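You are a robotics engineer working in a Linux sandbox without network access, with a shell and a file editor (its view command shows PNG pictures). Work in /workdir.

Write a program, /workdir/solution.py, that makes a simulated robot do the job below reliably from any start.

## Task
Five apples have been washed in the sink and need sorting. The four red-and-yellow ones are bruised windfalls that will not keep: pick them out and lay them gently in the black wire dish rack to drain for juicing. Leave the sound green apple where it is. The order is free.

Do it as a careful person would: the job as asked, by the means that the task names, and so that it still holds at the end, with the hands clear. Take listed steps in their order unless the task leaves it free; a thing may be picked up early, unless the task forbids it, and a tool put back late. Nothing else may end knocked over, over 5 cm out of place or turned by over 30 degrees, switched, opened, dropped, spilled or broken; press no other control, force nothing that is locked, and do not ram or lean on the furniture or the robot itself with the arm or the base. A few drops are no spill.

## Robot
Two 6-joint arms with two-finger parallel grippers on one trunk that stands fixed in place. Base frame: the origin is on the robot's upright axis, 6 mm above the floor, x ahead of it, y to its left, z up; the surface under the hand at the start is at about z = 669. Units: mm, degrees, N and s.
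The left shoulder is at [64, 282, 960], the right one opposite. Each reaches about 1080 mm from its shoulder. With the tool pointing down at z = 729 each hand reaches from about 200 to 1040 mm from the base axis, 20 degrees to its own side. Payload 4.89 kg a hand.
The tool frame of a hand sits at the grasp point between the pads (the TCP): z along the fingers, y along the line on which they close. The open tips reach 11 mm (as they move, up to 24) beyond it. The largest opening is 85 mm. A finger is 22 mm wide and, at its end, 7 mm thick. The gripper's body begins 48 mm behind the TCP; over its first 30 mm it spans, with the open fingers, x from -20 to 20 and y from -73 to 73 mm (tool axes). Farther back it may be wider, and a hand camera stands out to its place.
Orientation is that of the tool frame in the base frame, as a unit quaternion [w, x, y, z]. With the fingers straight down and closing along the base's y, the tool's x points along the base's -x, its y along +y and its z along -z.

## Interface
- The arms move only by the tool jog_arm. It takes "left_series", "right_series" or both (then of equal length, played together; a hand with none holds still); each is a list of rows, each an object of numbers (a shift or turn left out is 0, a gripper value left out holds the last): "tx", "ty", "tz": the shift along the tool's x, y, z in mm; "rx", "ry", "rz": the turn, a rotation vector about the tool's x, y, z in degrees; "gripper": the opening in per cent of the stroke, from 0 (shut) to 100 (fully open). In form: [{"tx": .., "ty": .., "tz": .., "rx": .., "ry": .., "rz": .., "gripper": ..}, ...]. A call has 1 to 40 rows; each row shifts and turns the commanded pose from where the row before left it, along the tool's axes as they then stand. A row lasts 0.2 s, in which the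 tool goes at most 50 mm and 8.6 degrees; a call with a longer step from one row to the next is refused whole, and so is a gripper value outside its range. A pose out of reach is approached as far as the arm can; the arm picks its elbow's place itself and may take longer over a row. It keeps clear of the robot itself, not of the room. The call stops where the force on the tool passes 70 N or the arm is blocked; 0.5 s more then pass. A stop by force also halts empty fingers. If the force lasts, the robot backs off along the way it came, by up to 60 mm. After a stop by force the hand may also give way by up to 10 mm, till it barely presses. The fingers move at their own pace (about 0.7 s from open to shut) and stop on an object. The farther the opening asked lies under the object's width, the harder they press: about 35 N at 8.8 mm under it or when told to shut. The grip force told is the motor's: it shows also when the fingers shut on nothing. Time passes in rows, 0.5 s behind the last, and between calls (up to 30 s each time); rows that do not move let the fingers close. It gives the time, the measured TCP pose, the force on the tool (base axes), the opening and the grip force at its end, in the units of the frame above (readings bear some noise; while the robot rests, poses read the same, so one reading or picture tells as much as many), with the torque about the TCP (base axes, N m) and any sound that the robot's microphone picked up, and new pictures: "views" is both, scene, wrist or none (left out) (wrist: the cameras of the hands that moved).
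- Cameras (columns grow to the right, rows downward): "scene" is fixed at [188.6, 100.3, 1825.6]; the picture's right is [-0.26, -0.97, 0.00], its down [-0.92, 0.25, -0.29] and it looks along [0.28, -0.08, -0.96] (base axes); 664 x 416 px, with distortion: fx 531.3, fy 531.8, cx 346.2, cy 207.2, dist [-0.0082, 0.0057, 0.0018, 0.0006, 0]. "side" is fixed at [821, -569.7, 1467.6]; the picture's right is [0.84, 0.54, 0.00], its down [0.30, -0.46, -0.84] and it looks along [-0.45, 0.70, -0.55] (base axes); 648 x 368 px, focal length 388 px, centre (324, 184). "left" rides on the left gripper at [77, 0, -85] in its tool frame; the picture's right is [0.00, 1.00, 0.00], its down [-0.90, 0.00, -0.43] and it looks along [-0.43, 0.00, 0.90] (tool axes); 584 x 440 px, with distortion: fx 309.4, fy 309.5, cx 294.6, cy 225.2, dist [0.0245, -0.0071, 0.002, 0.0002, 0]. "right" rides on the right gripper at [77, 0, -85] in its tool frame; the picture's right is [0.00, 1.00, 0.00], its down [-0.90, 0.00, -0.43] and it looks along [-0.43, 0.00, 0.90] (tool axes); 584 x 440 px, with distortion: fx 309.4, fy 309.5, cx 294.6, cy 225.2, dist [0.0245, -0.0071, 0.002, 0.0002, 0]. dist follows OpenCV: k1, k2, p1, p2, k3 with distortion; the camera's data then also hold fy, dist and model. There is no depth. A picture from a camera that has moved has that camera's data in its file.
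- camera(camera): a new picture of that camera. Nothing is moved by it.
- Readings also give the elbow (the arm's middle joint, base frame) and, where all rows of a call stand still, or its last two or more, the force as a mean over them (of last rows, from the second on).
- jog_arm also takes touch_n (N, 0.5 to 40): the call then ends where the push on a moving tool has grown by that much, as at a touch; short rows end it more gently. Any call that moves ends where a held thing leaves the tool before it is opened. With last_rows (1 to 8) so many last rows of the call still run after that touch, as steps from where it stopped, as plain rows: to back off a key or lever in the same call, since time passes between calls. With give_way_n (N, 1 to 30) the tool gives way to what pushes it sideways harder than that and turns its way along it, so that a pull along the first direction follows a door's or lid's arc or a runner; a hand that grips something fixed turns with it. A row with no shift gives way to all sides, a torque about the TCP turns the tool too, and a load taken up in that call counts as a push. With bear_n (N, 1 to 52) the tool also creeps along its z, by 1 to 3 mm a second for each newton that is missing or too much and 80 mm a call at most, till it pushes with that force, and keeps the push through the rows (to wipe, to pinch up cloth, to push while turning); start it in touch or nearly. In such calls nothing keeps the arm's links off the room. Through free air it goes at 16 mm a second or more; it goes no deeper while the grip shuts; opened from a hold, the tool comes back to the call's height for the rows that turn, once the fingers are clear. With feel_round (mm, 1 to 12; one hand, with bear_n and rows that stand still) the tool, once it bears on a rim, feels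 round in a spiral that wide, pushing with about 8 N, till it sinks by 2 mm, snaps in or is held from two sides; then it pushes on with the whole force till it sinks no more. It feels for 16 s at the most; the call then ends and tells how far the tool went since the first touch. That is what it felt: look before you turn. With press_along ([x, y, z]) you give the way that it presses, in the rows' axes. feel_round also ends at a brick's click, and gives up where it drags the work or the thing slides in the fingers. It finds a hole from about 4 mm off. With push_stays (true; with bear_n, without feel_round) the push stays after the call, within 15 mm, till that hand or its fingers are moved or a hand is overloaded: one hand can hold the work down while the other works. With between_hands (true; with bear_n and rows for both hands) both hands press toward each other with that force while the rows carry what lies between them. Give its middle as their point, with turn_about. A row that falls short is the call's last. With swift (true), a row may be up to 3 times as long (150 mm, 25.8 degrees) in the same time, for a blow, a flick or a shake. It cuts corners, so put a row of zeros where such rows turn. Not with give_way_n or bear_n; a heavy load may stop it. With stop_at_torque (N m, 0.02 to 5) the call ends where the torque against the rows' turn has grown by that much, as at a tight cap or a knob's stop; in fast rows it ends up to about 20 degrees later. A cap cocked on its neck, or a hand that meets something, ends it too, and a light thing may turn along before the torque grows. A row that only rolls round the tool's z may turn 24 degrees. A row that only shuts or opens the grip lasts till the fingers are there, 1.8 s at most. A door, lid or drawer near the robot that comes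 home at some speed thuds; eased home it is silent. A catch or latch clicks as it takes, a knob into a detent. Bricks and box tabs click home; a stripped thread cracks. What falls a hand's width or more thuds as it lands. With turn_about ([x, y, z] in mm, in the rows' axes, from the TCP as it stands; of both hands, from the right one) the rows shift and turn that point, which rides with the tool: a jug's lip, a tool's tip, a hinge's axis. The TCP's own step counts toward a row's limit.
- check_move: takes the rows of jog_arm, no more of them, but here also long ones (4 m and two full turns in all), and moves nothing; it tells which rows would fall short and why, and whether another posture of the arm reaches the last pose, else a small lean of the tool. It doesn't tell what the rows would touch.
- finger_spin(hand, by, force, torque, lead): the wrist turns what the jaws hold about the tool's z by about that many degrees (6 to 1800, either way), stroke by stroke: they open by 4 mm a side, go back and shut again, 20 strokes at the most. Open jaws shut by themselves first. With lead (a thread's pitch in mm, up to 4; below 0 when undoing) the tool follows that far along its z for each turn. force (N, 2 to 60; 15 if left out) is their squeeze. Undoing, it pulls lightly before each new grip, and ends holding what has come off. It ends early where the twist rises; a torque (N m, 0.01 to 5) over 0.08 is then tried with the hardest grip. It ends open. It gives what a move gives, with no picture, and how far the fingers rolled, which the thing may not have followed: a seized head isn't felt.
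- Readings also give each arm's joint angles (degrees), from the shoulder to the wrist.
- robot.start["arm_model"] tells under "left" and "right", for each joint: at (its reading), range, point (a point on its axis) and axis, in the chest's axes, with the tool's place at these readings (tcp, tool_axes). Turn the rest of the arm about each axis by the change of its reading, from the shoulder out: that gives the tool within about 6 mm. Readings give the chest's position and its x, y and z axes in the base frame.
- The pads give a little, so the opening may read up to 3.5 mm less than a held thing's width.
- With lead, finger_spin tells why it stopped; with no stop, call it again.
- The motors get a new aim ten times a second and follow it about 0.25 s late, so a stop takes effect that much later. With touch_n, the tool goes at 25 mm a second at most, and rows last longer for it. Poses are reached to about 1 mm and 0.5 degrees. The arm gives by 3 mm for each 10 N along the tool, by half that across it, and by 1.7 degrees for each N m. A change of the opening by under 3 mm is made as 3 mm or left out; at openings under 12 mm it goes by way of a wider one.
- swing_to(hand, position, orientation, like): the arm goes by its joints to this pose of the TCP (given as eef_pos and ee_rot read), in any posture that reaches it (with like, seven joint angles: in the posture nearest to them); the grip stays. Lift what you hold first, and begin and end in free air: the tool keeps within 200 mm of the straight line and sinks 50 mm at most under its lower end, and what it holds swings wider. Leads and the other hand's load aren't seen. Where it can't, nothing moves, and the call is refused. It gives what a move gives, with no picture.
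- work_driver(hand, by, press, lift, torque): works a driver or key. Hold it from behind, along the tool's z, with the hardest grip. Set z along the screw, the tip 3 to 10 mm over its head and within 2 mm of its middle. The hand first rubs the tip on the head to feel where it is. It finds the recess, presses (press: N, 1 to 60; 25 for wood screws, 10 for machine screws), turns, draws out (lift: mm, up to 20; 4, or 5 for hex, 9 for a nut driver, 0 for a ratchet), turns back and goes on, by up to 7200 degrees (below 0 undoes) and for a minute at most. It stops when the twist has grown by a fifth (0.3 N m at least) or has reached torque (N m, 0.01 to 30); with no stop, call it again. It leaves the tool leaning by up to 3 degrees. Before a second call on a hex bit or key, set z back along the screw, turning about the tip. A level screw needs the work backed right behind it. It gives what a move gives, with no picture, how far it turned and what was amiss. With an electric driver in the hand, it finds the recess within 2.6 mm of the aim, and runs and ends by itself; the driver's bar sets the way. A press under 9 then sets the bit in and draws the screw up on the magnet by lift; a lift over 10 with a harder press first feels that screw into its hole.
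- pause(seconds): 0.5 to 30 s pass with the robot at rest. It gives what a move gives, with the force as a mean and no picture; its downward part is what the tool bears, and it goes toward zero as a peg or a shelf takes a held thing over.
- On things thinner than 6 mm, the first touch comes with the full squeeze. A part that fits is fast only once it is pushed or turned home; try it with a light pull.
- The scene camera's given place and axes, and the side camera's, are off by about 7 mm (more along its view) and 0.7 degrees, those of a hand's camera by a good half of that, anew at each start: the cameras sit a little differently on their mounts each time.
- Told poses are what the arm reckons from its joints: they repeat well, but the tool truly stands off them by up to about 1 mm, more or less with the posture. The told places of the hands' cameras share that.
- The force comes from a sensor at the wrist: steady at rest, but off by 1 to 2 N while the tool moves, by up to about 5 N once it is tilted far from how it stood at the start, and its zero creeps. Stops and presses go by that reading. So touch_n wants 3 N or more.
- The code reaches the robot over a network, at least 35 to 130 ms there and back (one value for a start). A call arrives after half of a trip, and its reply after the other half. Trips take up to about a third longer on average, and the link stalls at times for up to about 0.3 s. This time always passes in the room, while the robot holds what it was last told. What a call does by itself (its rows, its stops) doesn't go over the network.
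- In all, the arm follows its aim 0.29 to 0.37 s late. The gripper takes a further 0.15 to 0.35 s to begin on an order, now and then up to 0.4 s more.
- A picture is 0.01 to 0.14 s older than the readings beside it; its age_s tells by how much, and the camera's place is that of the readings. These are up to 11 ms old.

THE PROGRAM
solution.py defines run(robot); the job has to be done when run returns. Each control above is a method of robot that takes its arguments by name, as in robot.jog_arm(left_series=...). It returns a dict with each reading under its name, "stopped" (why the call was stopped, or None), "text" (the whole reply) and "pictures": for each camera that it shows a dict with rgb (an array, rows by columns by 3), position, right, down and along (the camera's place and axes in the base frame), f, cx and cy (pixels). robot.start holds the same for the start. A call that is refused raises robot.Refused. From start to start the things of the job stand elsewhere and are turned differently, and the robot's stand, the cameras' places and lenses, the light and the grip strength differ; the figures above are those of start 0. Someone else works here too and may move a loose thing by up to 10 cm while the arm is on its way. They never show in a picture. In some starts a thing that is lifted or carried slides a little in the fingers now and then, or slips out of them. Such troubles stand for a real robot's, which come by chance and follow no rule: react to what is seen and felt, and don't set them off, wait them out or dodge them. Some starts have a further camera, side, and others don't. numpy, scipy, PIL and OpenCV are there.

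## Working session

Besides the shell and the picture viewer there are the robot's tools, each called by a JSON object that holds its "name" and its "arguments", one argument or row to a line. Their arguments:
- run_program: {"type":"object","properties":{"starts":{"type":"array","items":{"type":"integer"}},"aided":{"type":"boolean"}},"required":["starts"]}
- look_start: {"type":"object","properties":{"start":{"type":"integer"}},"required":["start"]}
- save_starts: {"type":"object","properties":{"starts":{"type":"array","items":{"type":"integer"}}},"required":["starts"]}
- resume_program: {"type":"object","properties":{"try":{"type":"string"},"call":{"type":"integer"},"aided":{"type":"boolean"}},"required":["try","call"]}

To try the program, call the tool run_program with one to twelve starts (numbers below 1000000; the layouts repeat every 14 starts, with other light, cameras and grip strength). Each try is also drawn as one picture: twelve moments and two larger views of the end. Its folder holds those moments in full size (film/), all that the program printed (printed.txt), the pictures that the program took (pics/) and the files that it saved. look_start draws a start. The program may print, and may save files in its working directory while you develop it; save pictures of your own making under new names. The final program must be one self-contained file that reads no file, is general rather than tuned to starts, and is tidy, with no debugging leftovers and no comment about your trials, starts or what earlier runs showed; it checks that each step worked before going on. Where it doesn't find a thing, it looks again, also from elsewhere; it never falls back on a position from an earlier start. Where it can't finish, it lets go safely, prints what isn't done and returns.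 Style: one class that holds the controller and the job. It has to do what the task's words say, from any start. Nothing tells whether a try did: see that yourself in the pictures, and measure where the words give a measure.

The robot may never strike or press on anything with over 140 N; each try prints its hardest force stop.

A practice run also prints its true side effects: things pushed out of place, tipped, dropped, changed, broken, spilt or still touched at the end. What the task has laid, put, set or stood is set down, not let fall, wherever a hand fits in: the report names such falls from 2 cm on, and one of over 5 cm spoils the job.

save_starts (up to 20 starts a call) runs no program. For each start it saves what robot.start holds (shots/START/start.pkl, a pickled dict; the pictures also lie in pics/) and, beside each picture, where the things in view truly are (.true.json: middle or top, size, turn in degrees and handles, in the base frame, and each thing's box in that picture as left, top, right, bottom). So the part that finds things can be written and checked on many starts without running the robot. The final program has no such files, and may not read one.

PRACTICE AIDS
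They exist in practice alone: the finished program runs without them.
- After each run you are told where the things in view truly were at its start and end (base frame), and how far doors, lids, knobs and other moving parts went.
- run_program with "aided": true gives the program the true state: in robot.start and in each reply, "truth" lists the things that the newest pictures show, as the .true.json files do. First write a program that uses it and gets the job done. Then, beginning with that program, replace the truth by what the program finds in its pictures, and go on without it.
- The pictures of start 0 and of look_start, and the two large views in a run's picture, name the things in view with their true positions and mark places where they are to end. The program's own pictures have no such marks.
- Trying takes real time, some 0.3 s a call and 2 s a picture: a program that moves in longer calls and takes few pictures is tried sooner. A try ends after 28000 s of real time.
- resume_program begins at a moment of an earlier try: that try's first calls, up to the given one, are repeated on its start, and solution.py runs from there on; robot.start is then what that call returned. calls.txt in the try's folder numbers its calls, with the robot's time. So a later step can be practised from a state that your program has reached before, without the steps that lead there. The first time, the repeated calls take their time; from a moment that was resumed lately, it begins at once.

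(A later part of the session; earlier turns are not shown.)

View /workdir/dev/m_scene0.png

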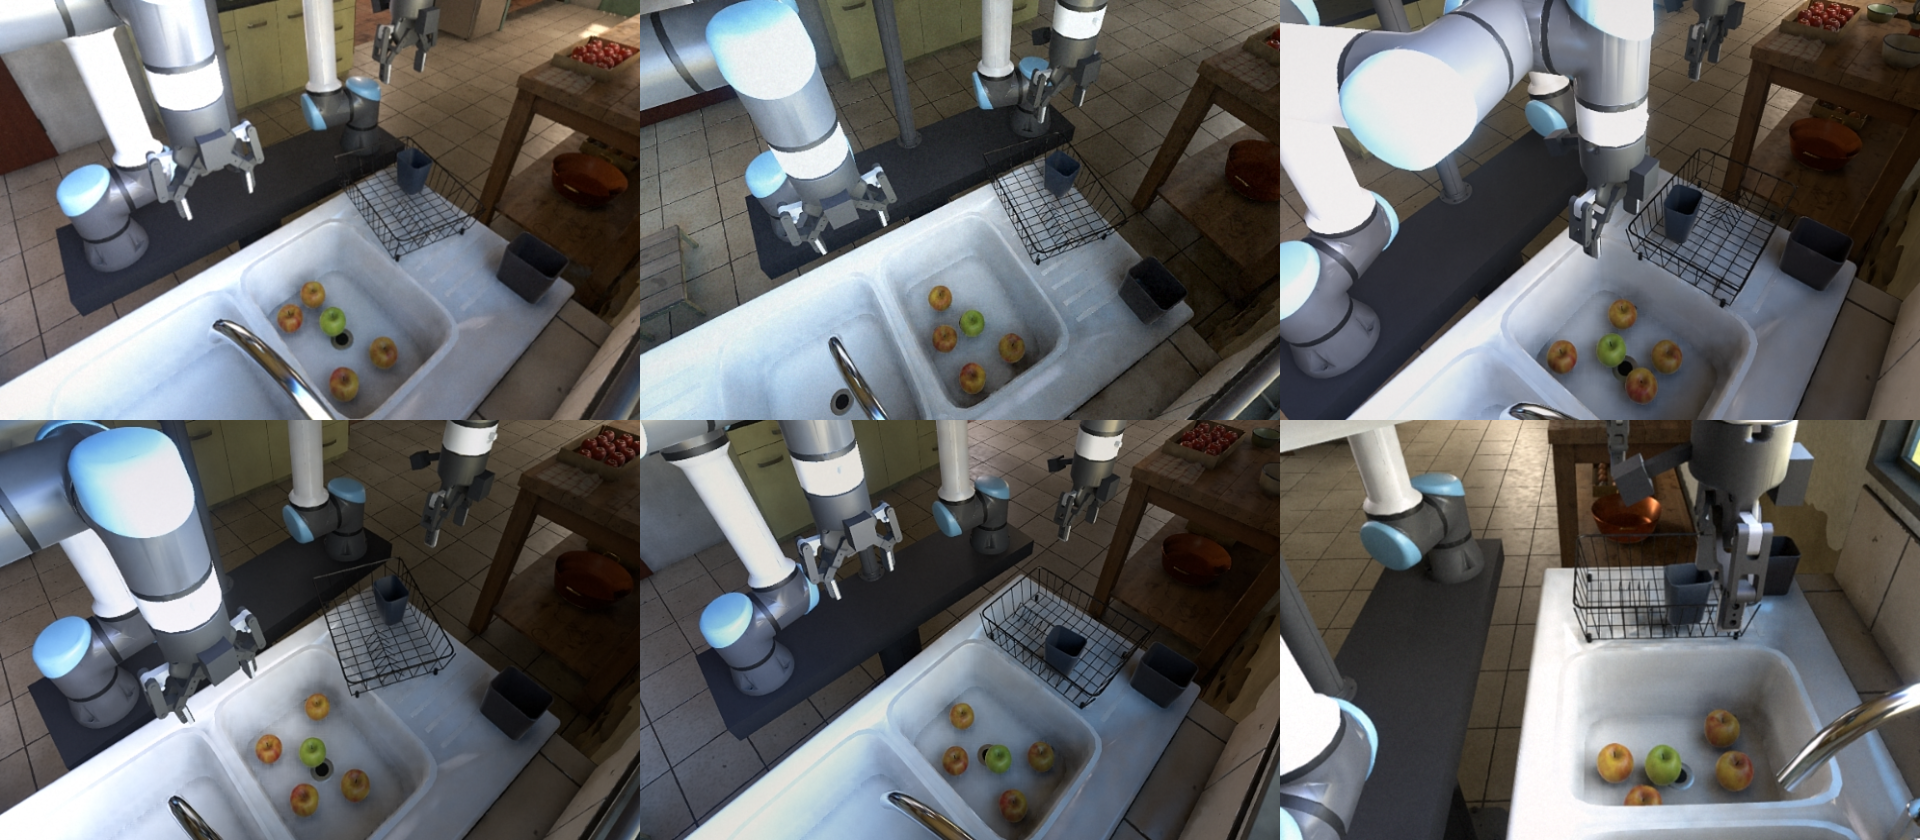

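View /workdir/dev/m_scene1.png

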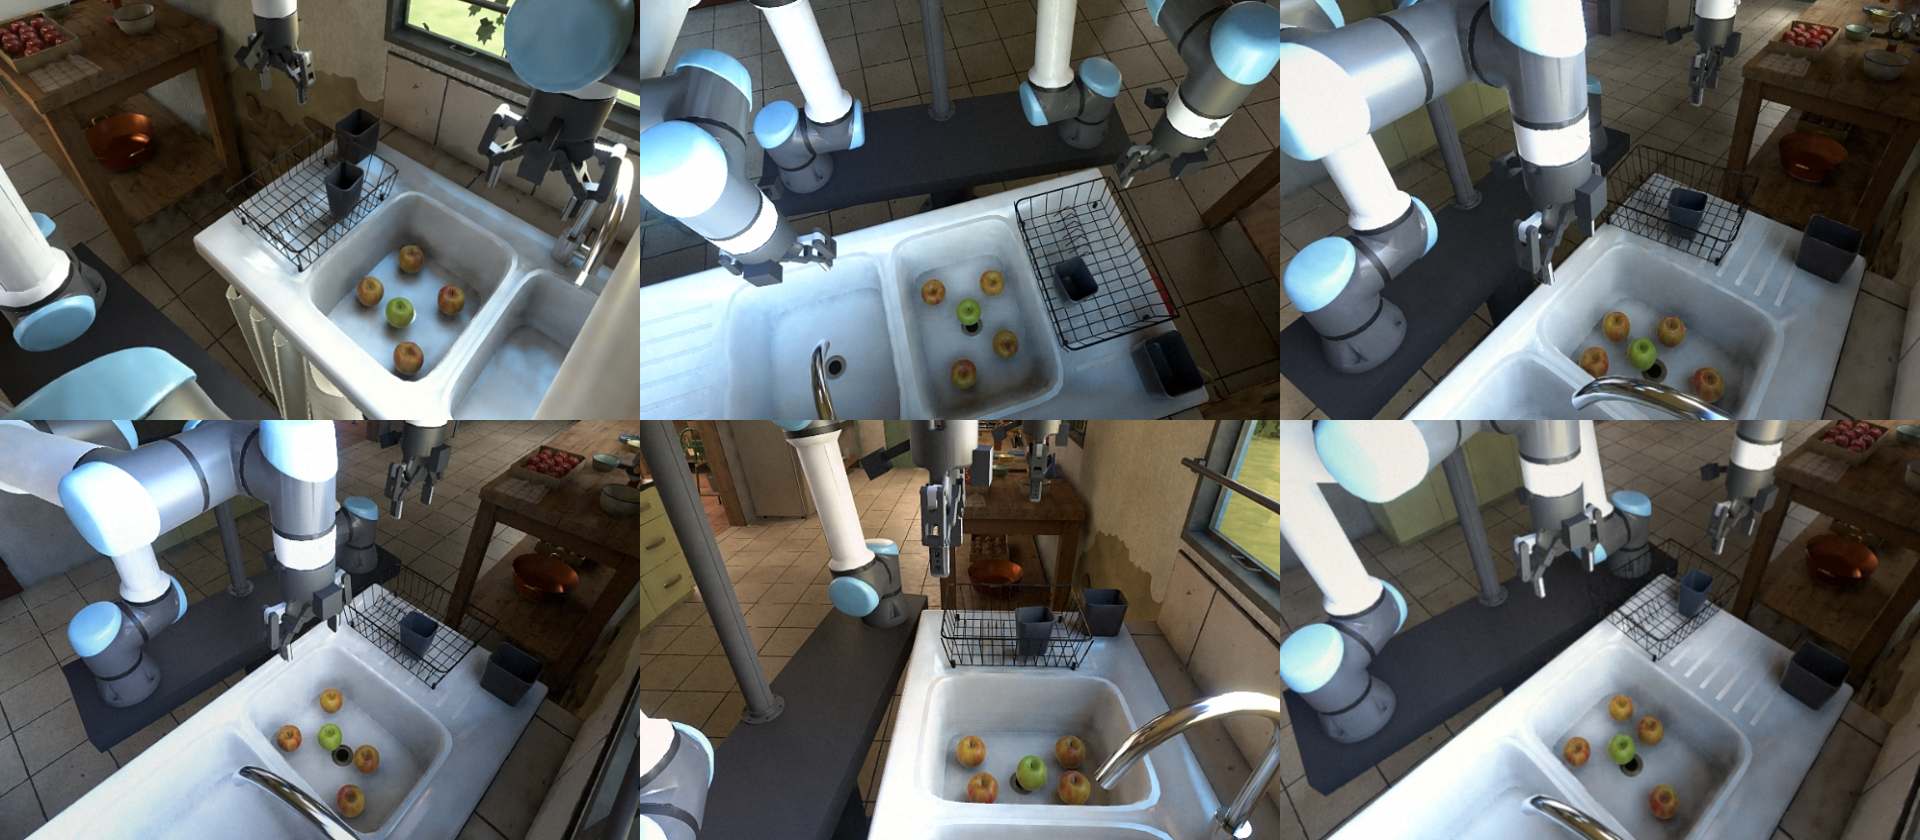

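View /workdir/dev/m_left0.png

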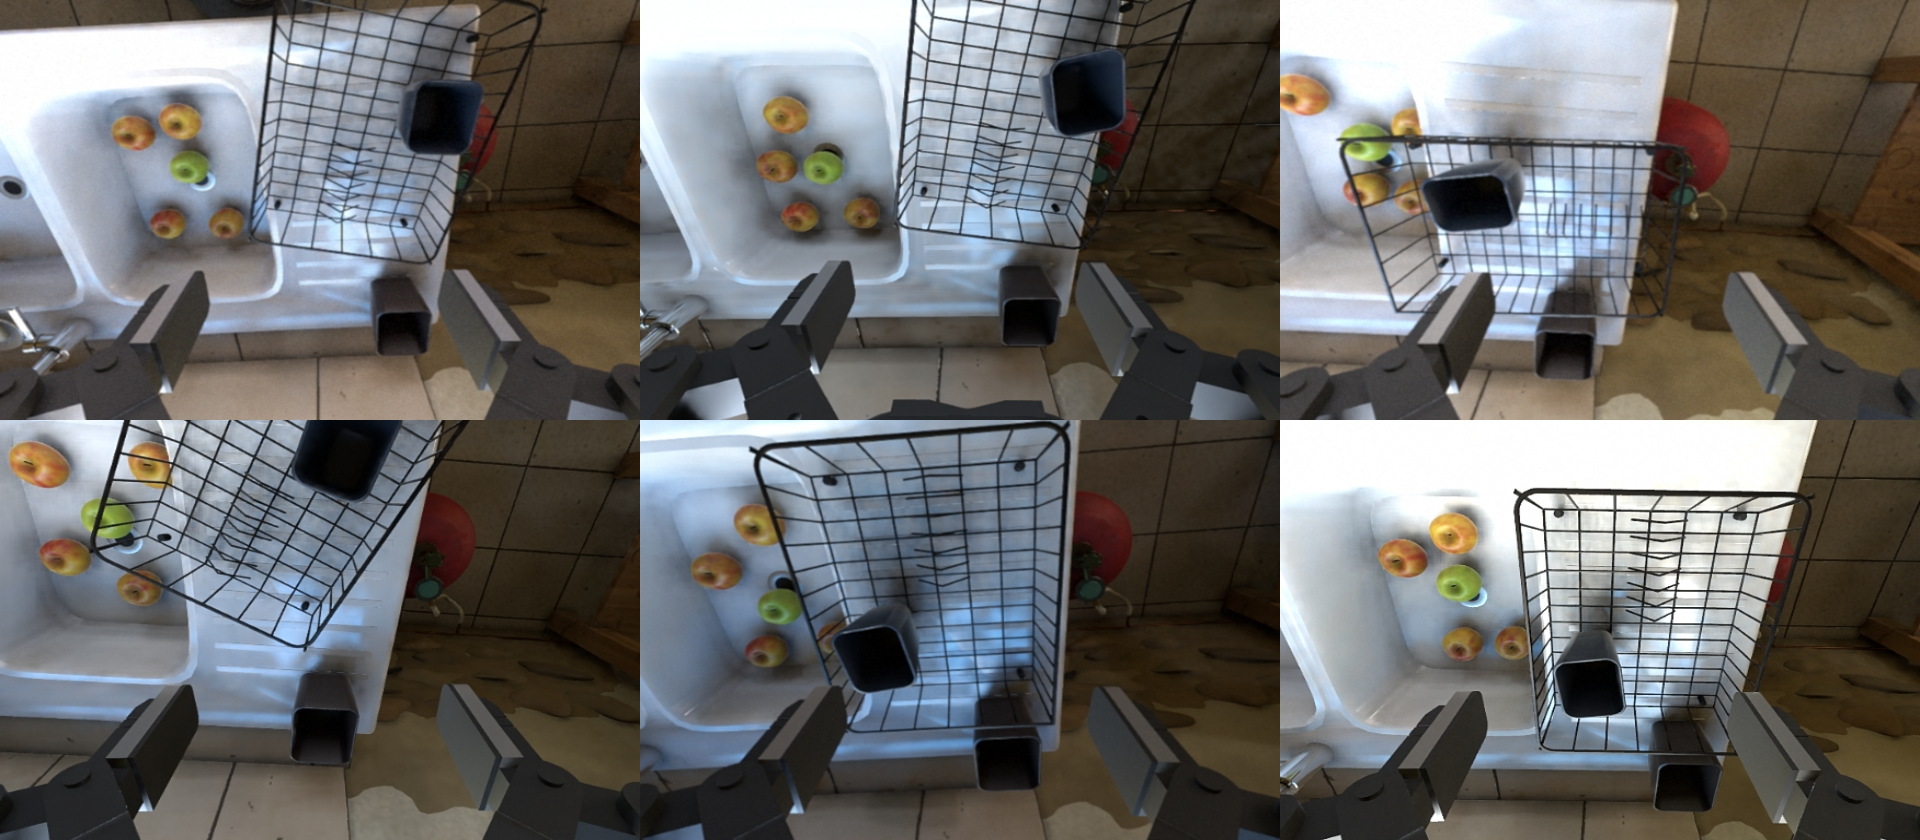

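View /workdir/dev/m_left1.png

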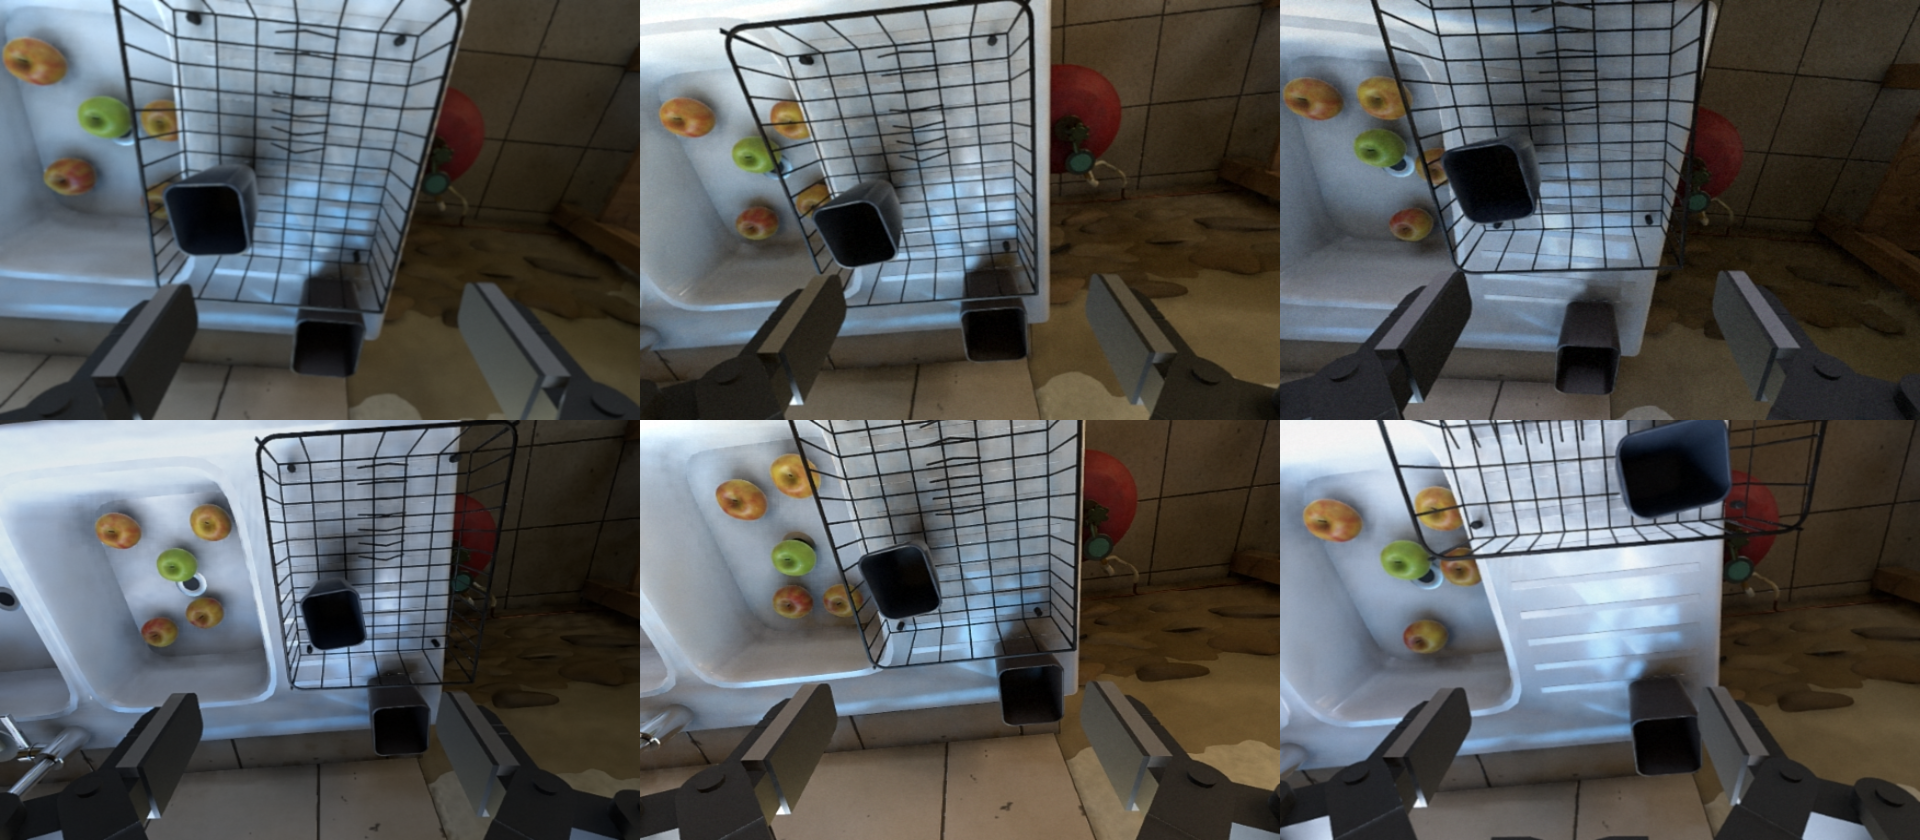

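```bash
cd /workdir; python3 -c "
import cv2,numpy as np
ims=[]
for s in [13,4,3]:
  ims.append(np.hstack([cv2.resize(cv2.imread(f'shots/{s}/pics/000_{cam}.png'),(960,600),interpolation=cv2.INTER_CUBIC) for cam in ['side','right']]))
cv2.imwrite('dev/m.png',np.vstack(ims))
"
```

```text
(no output)
```

View /workdir/dev/m.png

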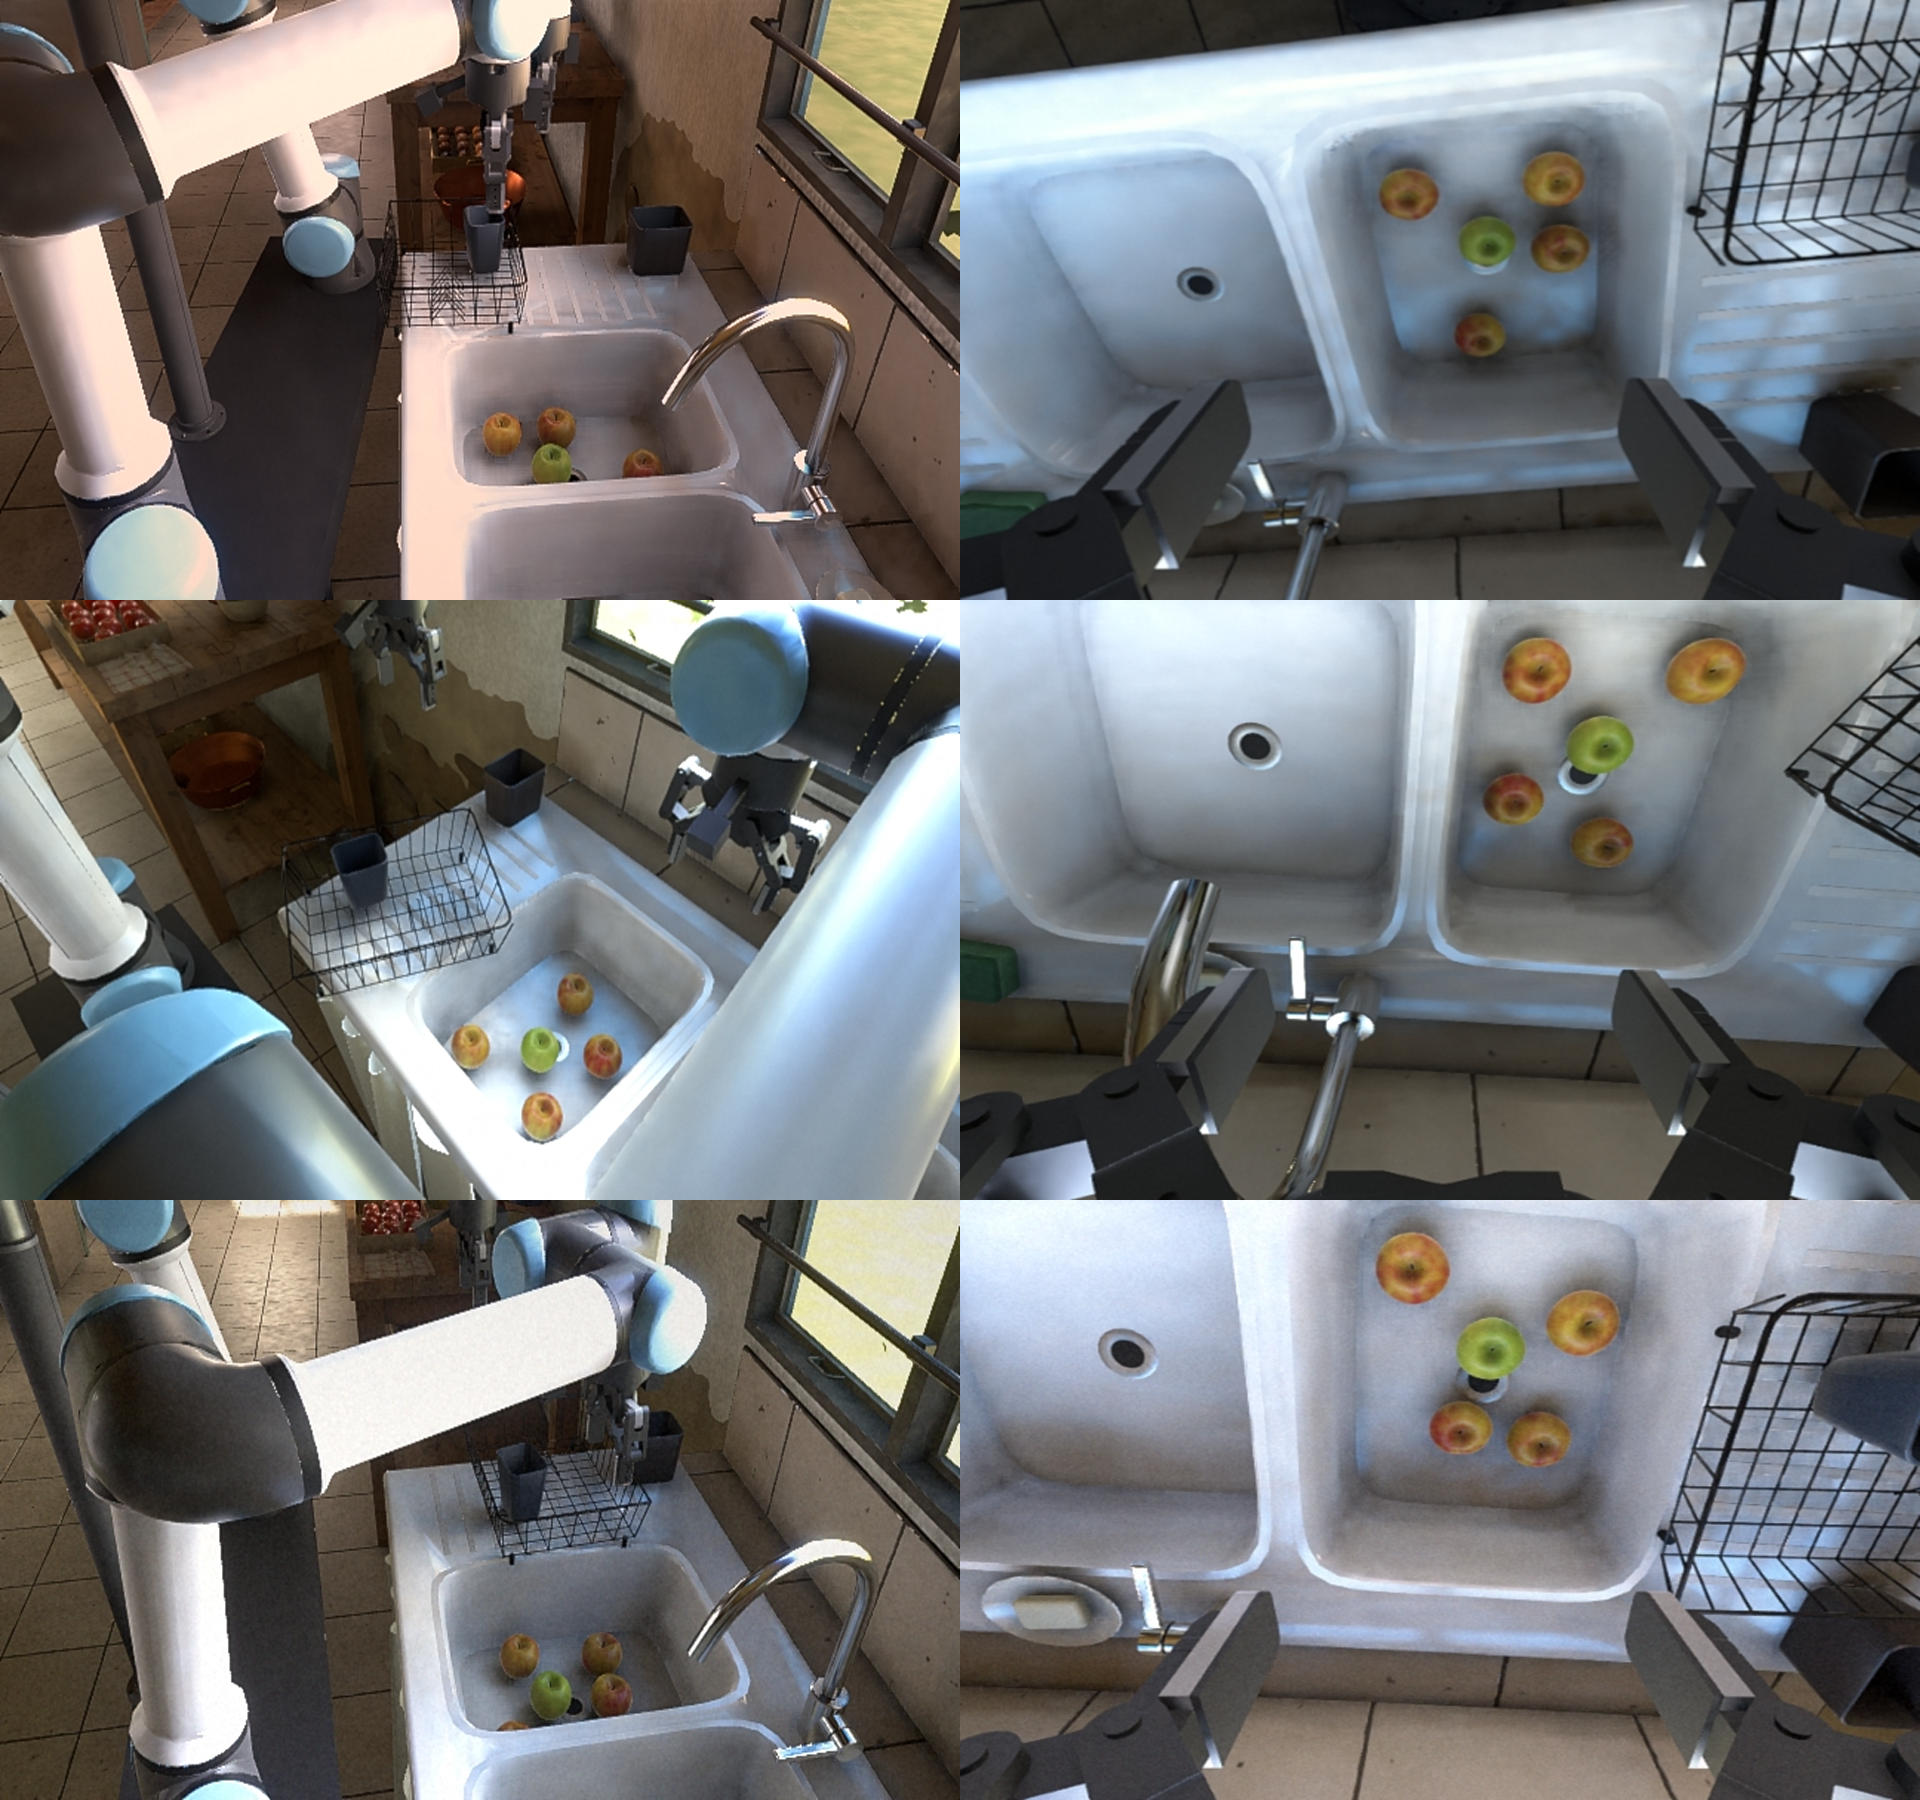

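```bash
cd /workdir; cat > dev/base.py <<'E'
import numpy as np, pickle
from scipy.spatial.transform import Rotation as Rot
DOWN=np.diag([-1.,1.,-1.])
def ori(yaw=0,lean=(0,0)):
    return Rot.from_rotvec(np.radians([lean[0],lean[1],0])).as_matrix()@Rot.from_euler('z',yaw,degrees=True).as_matrix()@DOWN
class B:
    def __init__(s,robot):
        s.r=robot; s.st=robot.start; s.shots=[]
    def pose(s,h):
        q=s.st[h+'_ee_rot']
        return np.array(s.st[h+'_eef_pos']),Rot.from_quat([*q[1:],q[0]]).as_matrix()
    def rows(s,h,p1,R1=None,step=45,grip=None):
        p,R=s.pose(h)
        if R1 is None: R1=R
        rv=Rot.from_matrix(R.T@R1).as_rotvec()
        d=np.array(p1,float)-p
        n=int(max(1,np.ceil(np.linalg.norm(d)/step),np.ceil(np.degrees(np.linalg.norm(rv))/8)))
        out=[]
        for i in range(n):
            t=R.T@d/n; r=np.degrees(rv/n)
            out.append(dict(zip(['tx','ty','tz','rx','ry','rz'],map(float,[*t,*r]))))
            if grip is not None: out[-1]['gripper']=grip
            R=R@Rot.from_rotvec(rv/n).as_matrix()
        return out
    def move(s,h,p1,R1=None,step=45,grip=None,still=0,**kw):
        rows=s.rows(h,p1,R1,step,grip)+[{'tx':0}]*still
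        for i in range(0,len(rows),40):
            s.st=s.r.jog_arm(**{h+'_series':rows[i:i+40]},**kw)
            if s.st['stopped']: break
        print(h,np.round(p1,1),'->',s.st[h+'_eef_pos'],s.st['stopped'],s.st[h+'_wrist_force'],s.st[h+'_joint angles'],s.st['clock'])
        return s.st
    def shot(s,c):
        r=s.r.camera(camera=c)
        s.shots.append(dict(cam=c,pic=r['pictures'][c],st={k:v for k,v in s.st.items() if k!='pictures'},truth=r.get('truth')))
        return r
    def save(s):
        pickle.dump(s.shots,open('shots.pkl','wb'))
E
cp dev/base.py solution.py; cat >> solution.py <<'E'
def run(robot):
    b=B(robot)
    print(robot.start.get('truth'))
    b.move('right',[400,-450,1250])
    for p,y,l in [([480,330,1150],0,(0,25)),([560,330,1050],13,(0,25)),([640,350,1020],13,(0,25)),([500,330,1050],13,(0,-15)),
                  ([560,270,1040],103,(0,0)),([560,230,1020],103,(25,0)),([520,400,1050],-77,(0,0)),([500,130,1000],103,(45,0)),
                  ([580,30,1200],0,(0,25)),([620,30,1000],0,(0,25)),([450,30,1050],0,(0,0)),([500,100,1100],-90,(0,0)),([500,-50,1100],90,(0,0)),
                  ([550,100,1150],-60,(-35,-20)),([700,100,1150],-90,(-50,0)),([400,-100,1150],0,(0,-40))]:
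        r=b.move('left',p,ori(y,l),still=2)
        r2=b.shot('left')
    print(r['text']); print(r2['text']); print(r2.keys())
    b.move('left',[450,150,1150],ori(0))
    b.move('right',[450,-200,1150],ori(90,(65,0)),still=2)
    for y in (0,45,90,135,-45,-90):
        if y==-45: b.move('left',[450,150,1150],ori(45))
        b.move('left',[450,50,1080],ori(y),still=2)
        b.shot('right'); b.shot('side')
    b.move('left',[450,50,1080],ori(-90),still=6,grip=72)
    b.shot('right');b.shot('left');b.shot('scene')
    b.save()
E
```

```text
(no output)
```

{"name": "run_program", "arguments": {
  "starts": [0],
  "aided": true
}}

```text
start 0: the program ran to its end; ended at 86 s after 58 calls; force stops 0; side effects: none; picture: runs/002_start0/film.png
truly, at the start (base frame, mm): windfall apple middle [441.0, 89.0, 699.0], turned -175.0 degrees; dish rack top [565.0, 343.0, 856.0], turned 13.0 degrees; windfall apple middle [456.0, -71.0, 699.0], turned -175.0 degrees; windfall apple middle [639.0, 102.0, 700.0], turned 3.0 degrees; windfall apple middle [695.0, 1.0, 699.0], turned -148.0 degrees; swivel spout middle [774.0, -205.0, 1084.0], turned to 0.0 degrees (shut -50.0, open 30.0); cutlery pot middle [449.0, 377.0, 907.0], turned 21.0 degrees; dish rack middle [507.0, 329.0, 885.0], turned 13.0 degrees
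truly, at the end (base frame, mm): windfall apple middle [441.0, 89.0, 699.0], turned -175.0 degrees; dish rack top [565.0, 343.0, 856.0], turned 13.0 degrees; windfall apple middle [456.0, -71.0, 699.0], turned -175.0 degrees; windfall apple middle [639.0, 102.0, 700.0], turned 3.0 degrees; windfall apple middle [695.0, 1.0, 699.0], turned -148.0 degrees; swivel spout middle [774.0, -205.0, 1084.0], turned to 0.0 degrees (shut -50.0, open 30.0); dish rack middle [507.0, 329.0, 885.0], turned 13.0 degrees; cutlery pot middle [449.0, 377.0, 907.0], turned 21.0 degrees; cooking apple middle [523.0, 16.0, 700.0], turned -175.0 degrees
truly, parts that move: swivel spout turns from -50 (shut) to 30 (open) degrees: 0 at the start, 0 to 0 on the way, 0 at the end; tap lever turns from 0 (shut) to 50 (open) degrees: -0 at the start, -0 to -0 on the way, -0 at the end; left sink window turns from 0 (shut) to 36 (open) degrees: 0 at the start, 0 to 0 on the way, 0 at the end
ne [-0.1, 0.3, 0.2] [34.8, 19.0, 0.0, 74.0, 92.9, 89.6, 124.7] 46.5
left [ 550  100 1150] -> [550.1, 100.2, 1150.2] None [-1.5, 0.7, -0.4] [6.7, -5.3, 0.0, 109.1, 130.7, 58.5, -45.4] 51.6
left [ 700  100 1150] -> [699.0, 99.7, 1149.7] None [-0.9, 0.9, 0.0] [0.2, 20.8, 0.0, 76.7, 97.6, 40.3, -89.7] 53.7
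left [ 400 -100 1150] -> [399.6, -100.2, 1150.0] None [-0.9, 0.6, -0.1] [56.5, 8.4, 0.0, 94.6, 128.2, 122.6, 48.8] 57.4
clock: 57.4
left_eef_pos: [399.6, -100.2, 1150.0]
left_ee_rot: [0.345, 0.002, 0.939, -0.001]
left_wrist_force: [-0.9, 0.6, -0.1]
left_mean force: [-1.18, 0.74, -0.2]
left_moment: [-0.13, -0.09, -0.07]
left_grip_width: 85.3
left_grip_force: 0.0
left_joint angles: [56.5, 8.4, 0.0, 94.6, 128.2, 122.6, 48.8]
left_elbow: [87.8, 364.2, 1379.9]
right_eef_pos: [400.0, -450.0, 1250.1]
right_ee_rot: [-0.001, 0.0, 1.0, 0.0]
right_wrist_force: [0.0, 1.0, -0.3]
right_mean force: [0.26, 0.8, -0.41]
right_moment: [-0.15, 0.01, 0.01]
right_grip_width: 85.3
right_grip_force: 0.0
right_joint angles: [-28.1, -21.2, 0.0, 90.9, 69.7, 90.0, -28.1]
right_elbow: [-71.9, -342.1, 1355.9]
left joints allow a turn about the tool's z of: [220.0, -120.0]
chest position: [-0.1, -0.1, 959.9]
chest axes: [[1.0, 0.0, 0.0], [0.0, 1.0, 0.0], [0.0, 0.0, 1.0]]
taken
dict_keys(['stopped', 'text', 'taken', 'truth', 'pictures'])
left [ 450  150 1150] -> [449.0, 150.6, 1149.8] None [0.1, -0.2, -0.1] [17.9, -5.3, 0.0, 94.1, 88.9, 89.4, 17.8] 59.6
right [ 450 -200 1150] -> [450.0, -199.8, 1149.7] None [0.0, -0.8, -1.5] [-20.1, -14.0, 0.0, 113.0, 63.0, 31.5, -130.5] 63.6
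left [ 450   50 1080] -> [450.5, 50.7, 1078.8] None [0.2, 0.1, 0.1] [29.0, 4.5, 0.0, 94.7, 99.2, 90.1, 29.0] 65.4
left [ 450   50 1080] -> [450.3, 49.8, 1080.2] None [0.2, -0.1, -0.1] [29.1, 4.6, 0.0, 94.3, 98.9, 90.1, 74.5] 68.1
left [ 450   50 1080] -> [449.4, 49.9, 1080.5] None [0.3, -0.2, -0.1] [29.1, 4.5, 0.0, 94.4, 98.8, 90.0, 118.8] 70.8
left [ 450   50 1080] -> [450.5, 50.2, 1079.9] None [0.2, 0.1, -0.2] [29.0, 4.6, 0.0, 94.4, 98.9, 89.9, 164.1] 73.5
left [ 450  150 1150] -> [449.5, 150.0, 1149.7] None [0.2, -0.3, -0.1] [18.3, -5.2, 0.0, 94.1, 89.2, 90.0, 63.3] 77.0
left [ 450   50 1080] -> [449.6, 50.1, 1079.4] None [0.3, -0.1, 0.1] [29.2, 4.6, 0.0, 94.4, 98.9, 90.4, -15.7] 80.5
left [ 450   50 1080] -> [450.5, 49.9, 1080.4] None [0.2, -0.3, -0.4] [29.1, 4.6, 0.0, 94.4, 98.9, 90.0, -61.1] 83.2
left [ 450   50 1080] -> [449.6, 49.7, 1080.4] None [0.2, -0.1, -0.3] [29.1, 4.5, 0.0, 94.5, 99.0, 90.0, -61.0] 85.7
```

```bash
cd /workdir; ls runs/002_start0 runs/002_start0/pics; cat runs/002_start0/printed.txt | head -20; python3 -c "
import cv2,numpy as np,pickle
S=pickle.load(open('runs/002_start0/shots.pkl','rb'))
ims=[cv2.resize(s['pic']['rgb'][...,::-1],(584,440)) for s in S]
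def mont(ims,n):
    ims=ims+[ims[0]*0]*(-len(ims)%n)
    return np.vstack([np.hstack(ims[i:i+n]) for i in range(0,len(ims),n)])
cv2.imwrite('dev/m.png',mont(ims[:9],3))
cv2.imwrite('dev/m2.png',mont(ims[9:16]+ims[-2:],3))
cv2.imwrite('dev/m3.png',mont(ims[16:29:2]+[ims[17],ims[21]],3))
"
```

```text
runs/002_start0:
calls.txt
film
film.png
pics
printed.txt
shots.pkl
solution.py

runs/002_start0/pics:
000_left.json
000_left.png
000_right.json
000_right.png
000_scene.json
000_scene.png
000_side.json
000_side.png
003_left.json
003_left.png
006_left.json
006_left.png
008_left.json
008_left.png
010_left.json
010_left.png
013_left.json
013_left.png
015_left.json
015_left.png
018_left.json
018_left.png
021_left.json
021_left.png
023_left.json
023_left.png
026_left.json
026_left.png
028_left.json
028_left.png
031_left.json
031_left.png
034_left.json
034_left.png
037_left.json
037_left.png
039_left.json
039_left.png
042_left.json
042_left.png
047_right.json
047_right.png
048_side.json
048_side.png
050_right.json
050_right.png
051_side.json
051_side.png
054_right.json
054_right.png
055_side.json
055_side.png
057_right.json
057_right.png
058_side.json
058_side.png
062_right.json
062_right.png
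063_side.json
063_side.png
066_right.json
066_right.png
067_side.json
067_side.png
069_right.json
069_right.png
070_left.json
070_left.png
071_scene.json
071_scene.png
[{'name': 'windfall apple', 'centre': [441.0, 89.0, 699.0], 'size': [63.0, 63.0, 61.0], 'yaw': -175.0, 'tilt': 0, 'foot_top_z': [669.0, 730.0]}, {'name': 'dish rack', 'top': [565.0, 343.0, 856.0], 'size': [160.0, 200.0], 'yaw': 13.0}, {'name': 'windfall apple', 'centre': [456.0, -71.0, 699.0], 'size': [63.0, 63.0, 61.0], 'yaw': -175.0, 'tilt': 0, 'foot_top_z': [669.0, 729.0]}, {'name': 'windfall apple', 'centre': [639.0, 102.0, 700.0], 'size': [64.0, 64.0, 62.0], 'yaw': 3.0, 'tilt': 0, 'foot_top_z': [669.0, 730.0]}, {'name': 'windfall apple', 'centre': [695.0, 1.0, 699.0], 'size': [63.0, 63.0, 61.0], 'yaw': -148.0, 'tilt': 0, 'foot_top_z': [669.0, 730.0]}, {'name': 'swivel spout', 'centre': [774.0, -205.0, 1084.0], 'handles': [[746.0, -213.0, 1149.0]], 'moves': 'turns', 'axis': [0.0, 0.0, 1.0], 'pivot': [854.0, -181.0, 914.0], 'now': 0.0, 'shut_open': [-50.0, 30.0]}, {'name': 'cutlery pot', 'centre': [449.0, 377.0, 907.0], 'size': [85.0, 70.0, 100.0], 'yaw': 21.0, 'tilt': 0, 'foot_top_z': [857.0, 957.0]}, {'name': 'dish rack', 'centre': [507.0, 329.0, 885.0], 'size': [348.0, 254.0, 102.0], 'yaw': 13.0, 'tilt': 0, 'foot_top_z': [834.0, 936.0]}]
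right [ 400 -450 1250] -> [399.9, -449.9, 1250.1] None [-0.4, 0.4, -0.4] [-28.3, -21.3, 0.0, 91.0, 69.7, 89.8, -28.3] 1.8
left [ 480  330 1150] -> [479.7, 330.2, 1150.0] None [0.5, 0.0, 0.3] [-4.9, 4.1, 0.0, 81.9, 61.1, 92.0, -4.4] 3.7
left [ 560  330 1050] -> [560.0, 330.3, 1049.7] None [0.3, -0.5, 0.1] [-4.2, 15.8, 0.0, 82.7, 73.5, 91.9, 9.2] 5.7
left [ 640  350 1020] -> [639.9, 350.0, 1020.1] None [0.8, -1.0, 0.0] [-5.3, 27.2, 0.0, 71.1, 73.3, 92.4, 8.1] 7.4
left [ 500  330 1050] -> [500.1, 330.0, 1050.0] None [-0.2, 0.3, 0.2] [-6.8, -14.6, 0.0, 121.4, 121.6, 88.3, 6.4] 9.9
left [ 560  270 1040] -> [560.9, 269.7, 1040.4] None [0.0, 0.1, -0.5] [1.8, 3.6, 0.0, 101.4, 105.0, 89.8, 104.7] 13.8
left [ 560  230 1020] -> [560.1, 229.6, 1019.9] None [0.6, 0.1, 0.3] [17.1, 12.5, 0.0, 95.8, 100.7, 114.2, 121.8] 15.9
left [ 520  400 1050] -> [518.2, 400.7, 1048.6] None [0.5, -0.1, 0.1] [-14.8, -5.7, 0.0, 109.2, 103.3, 89.7, -91.5] 21.9
left [ 500  130 1000] -> [499.3, 129.8, 1000.6] None [0.7, -0.1, 0.1] [34.2, 23.0, 0.0, 86.5, 80.1, 125.7, 146.8] 27.8
left [ 580   30 1200] -> [581.0, 29.9, 1199.8] None [0.8, -0.8, -0.3] [21.5, 42.3, 0.0, 19.6, 38.3, 81.0, 19.9] 32.3
left [ 620   30 1000] -> [620.2, 30.0, 999.5] None [1.0, -0.7, 0.4] [20.5, 40.4, 0.0, 53.2, 69.8, 81.6, 18.4] 34.7
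left [ 450   30 1050] -> [449.2, 29.1, 1049.5] None [0.3, 0.4, 0.2] [31.0, 7.2, 0.0, 96.1, 103.4, 89.9, 31.2] 36.9
left [ 500  100 1100] -> [501.0, 100.2, 1100.7] None [0.5, -0.6, 0.1] [22.0, 5.1, 0.0, 90.9, 96.2, 90.6, -68.1] 40.5
left [ 500  -50 1100] -> [499.7, -50.5, 1099.8] None [-0.1, 0.3, 0.2] [34.8, 19.0, 0.0, 74.0, 92.9, 89.6, 124.7] 46.5
left [ 550  100 1150] -> [550.1, 100.2, 1150.2] None [-1.5, 0.7, -0.4] [6.7, -5.3, 0.0, 109.1, 130.7, 58.5, -45.4] 51.6
left [ 700  100 1150] -> [699.0, 99.7, 1149.7] None [-0.9, 0.9, 0.0] [0.2, 20.8, 0.0, 76.7, 97.6, 40.3, -89.7] 53.7
left [ 400 -100 1150] -> [399.6, -100.2, 1150.0] None [-0.9, 0.6, -0.1] [56.5, 8.4, 0.0, 94.6, 128.2, 122.6, 48.8] 57.4
clock: 57.4
left_eef_pos: [399.6, -100.2, 1150.0]
```

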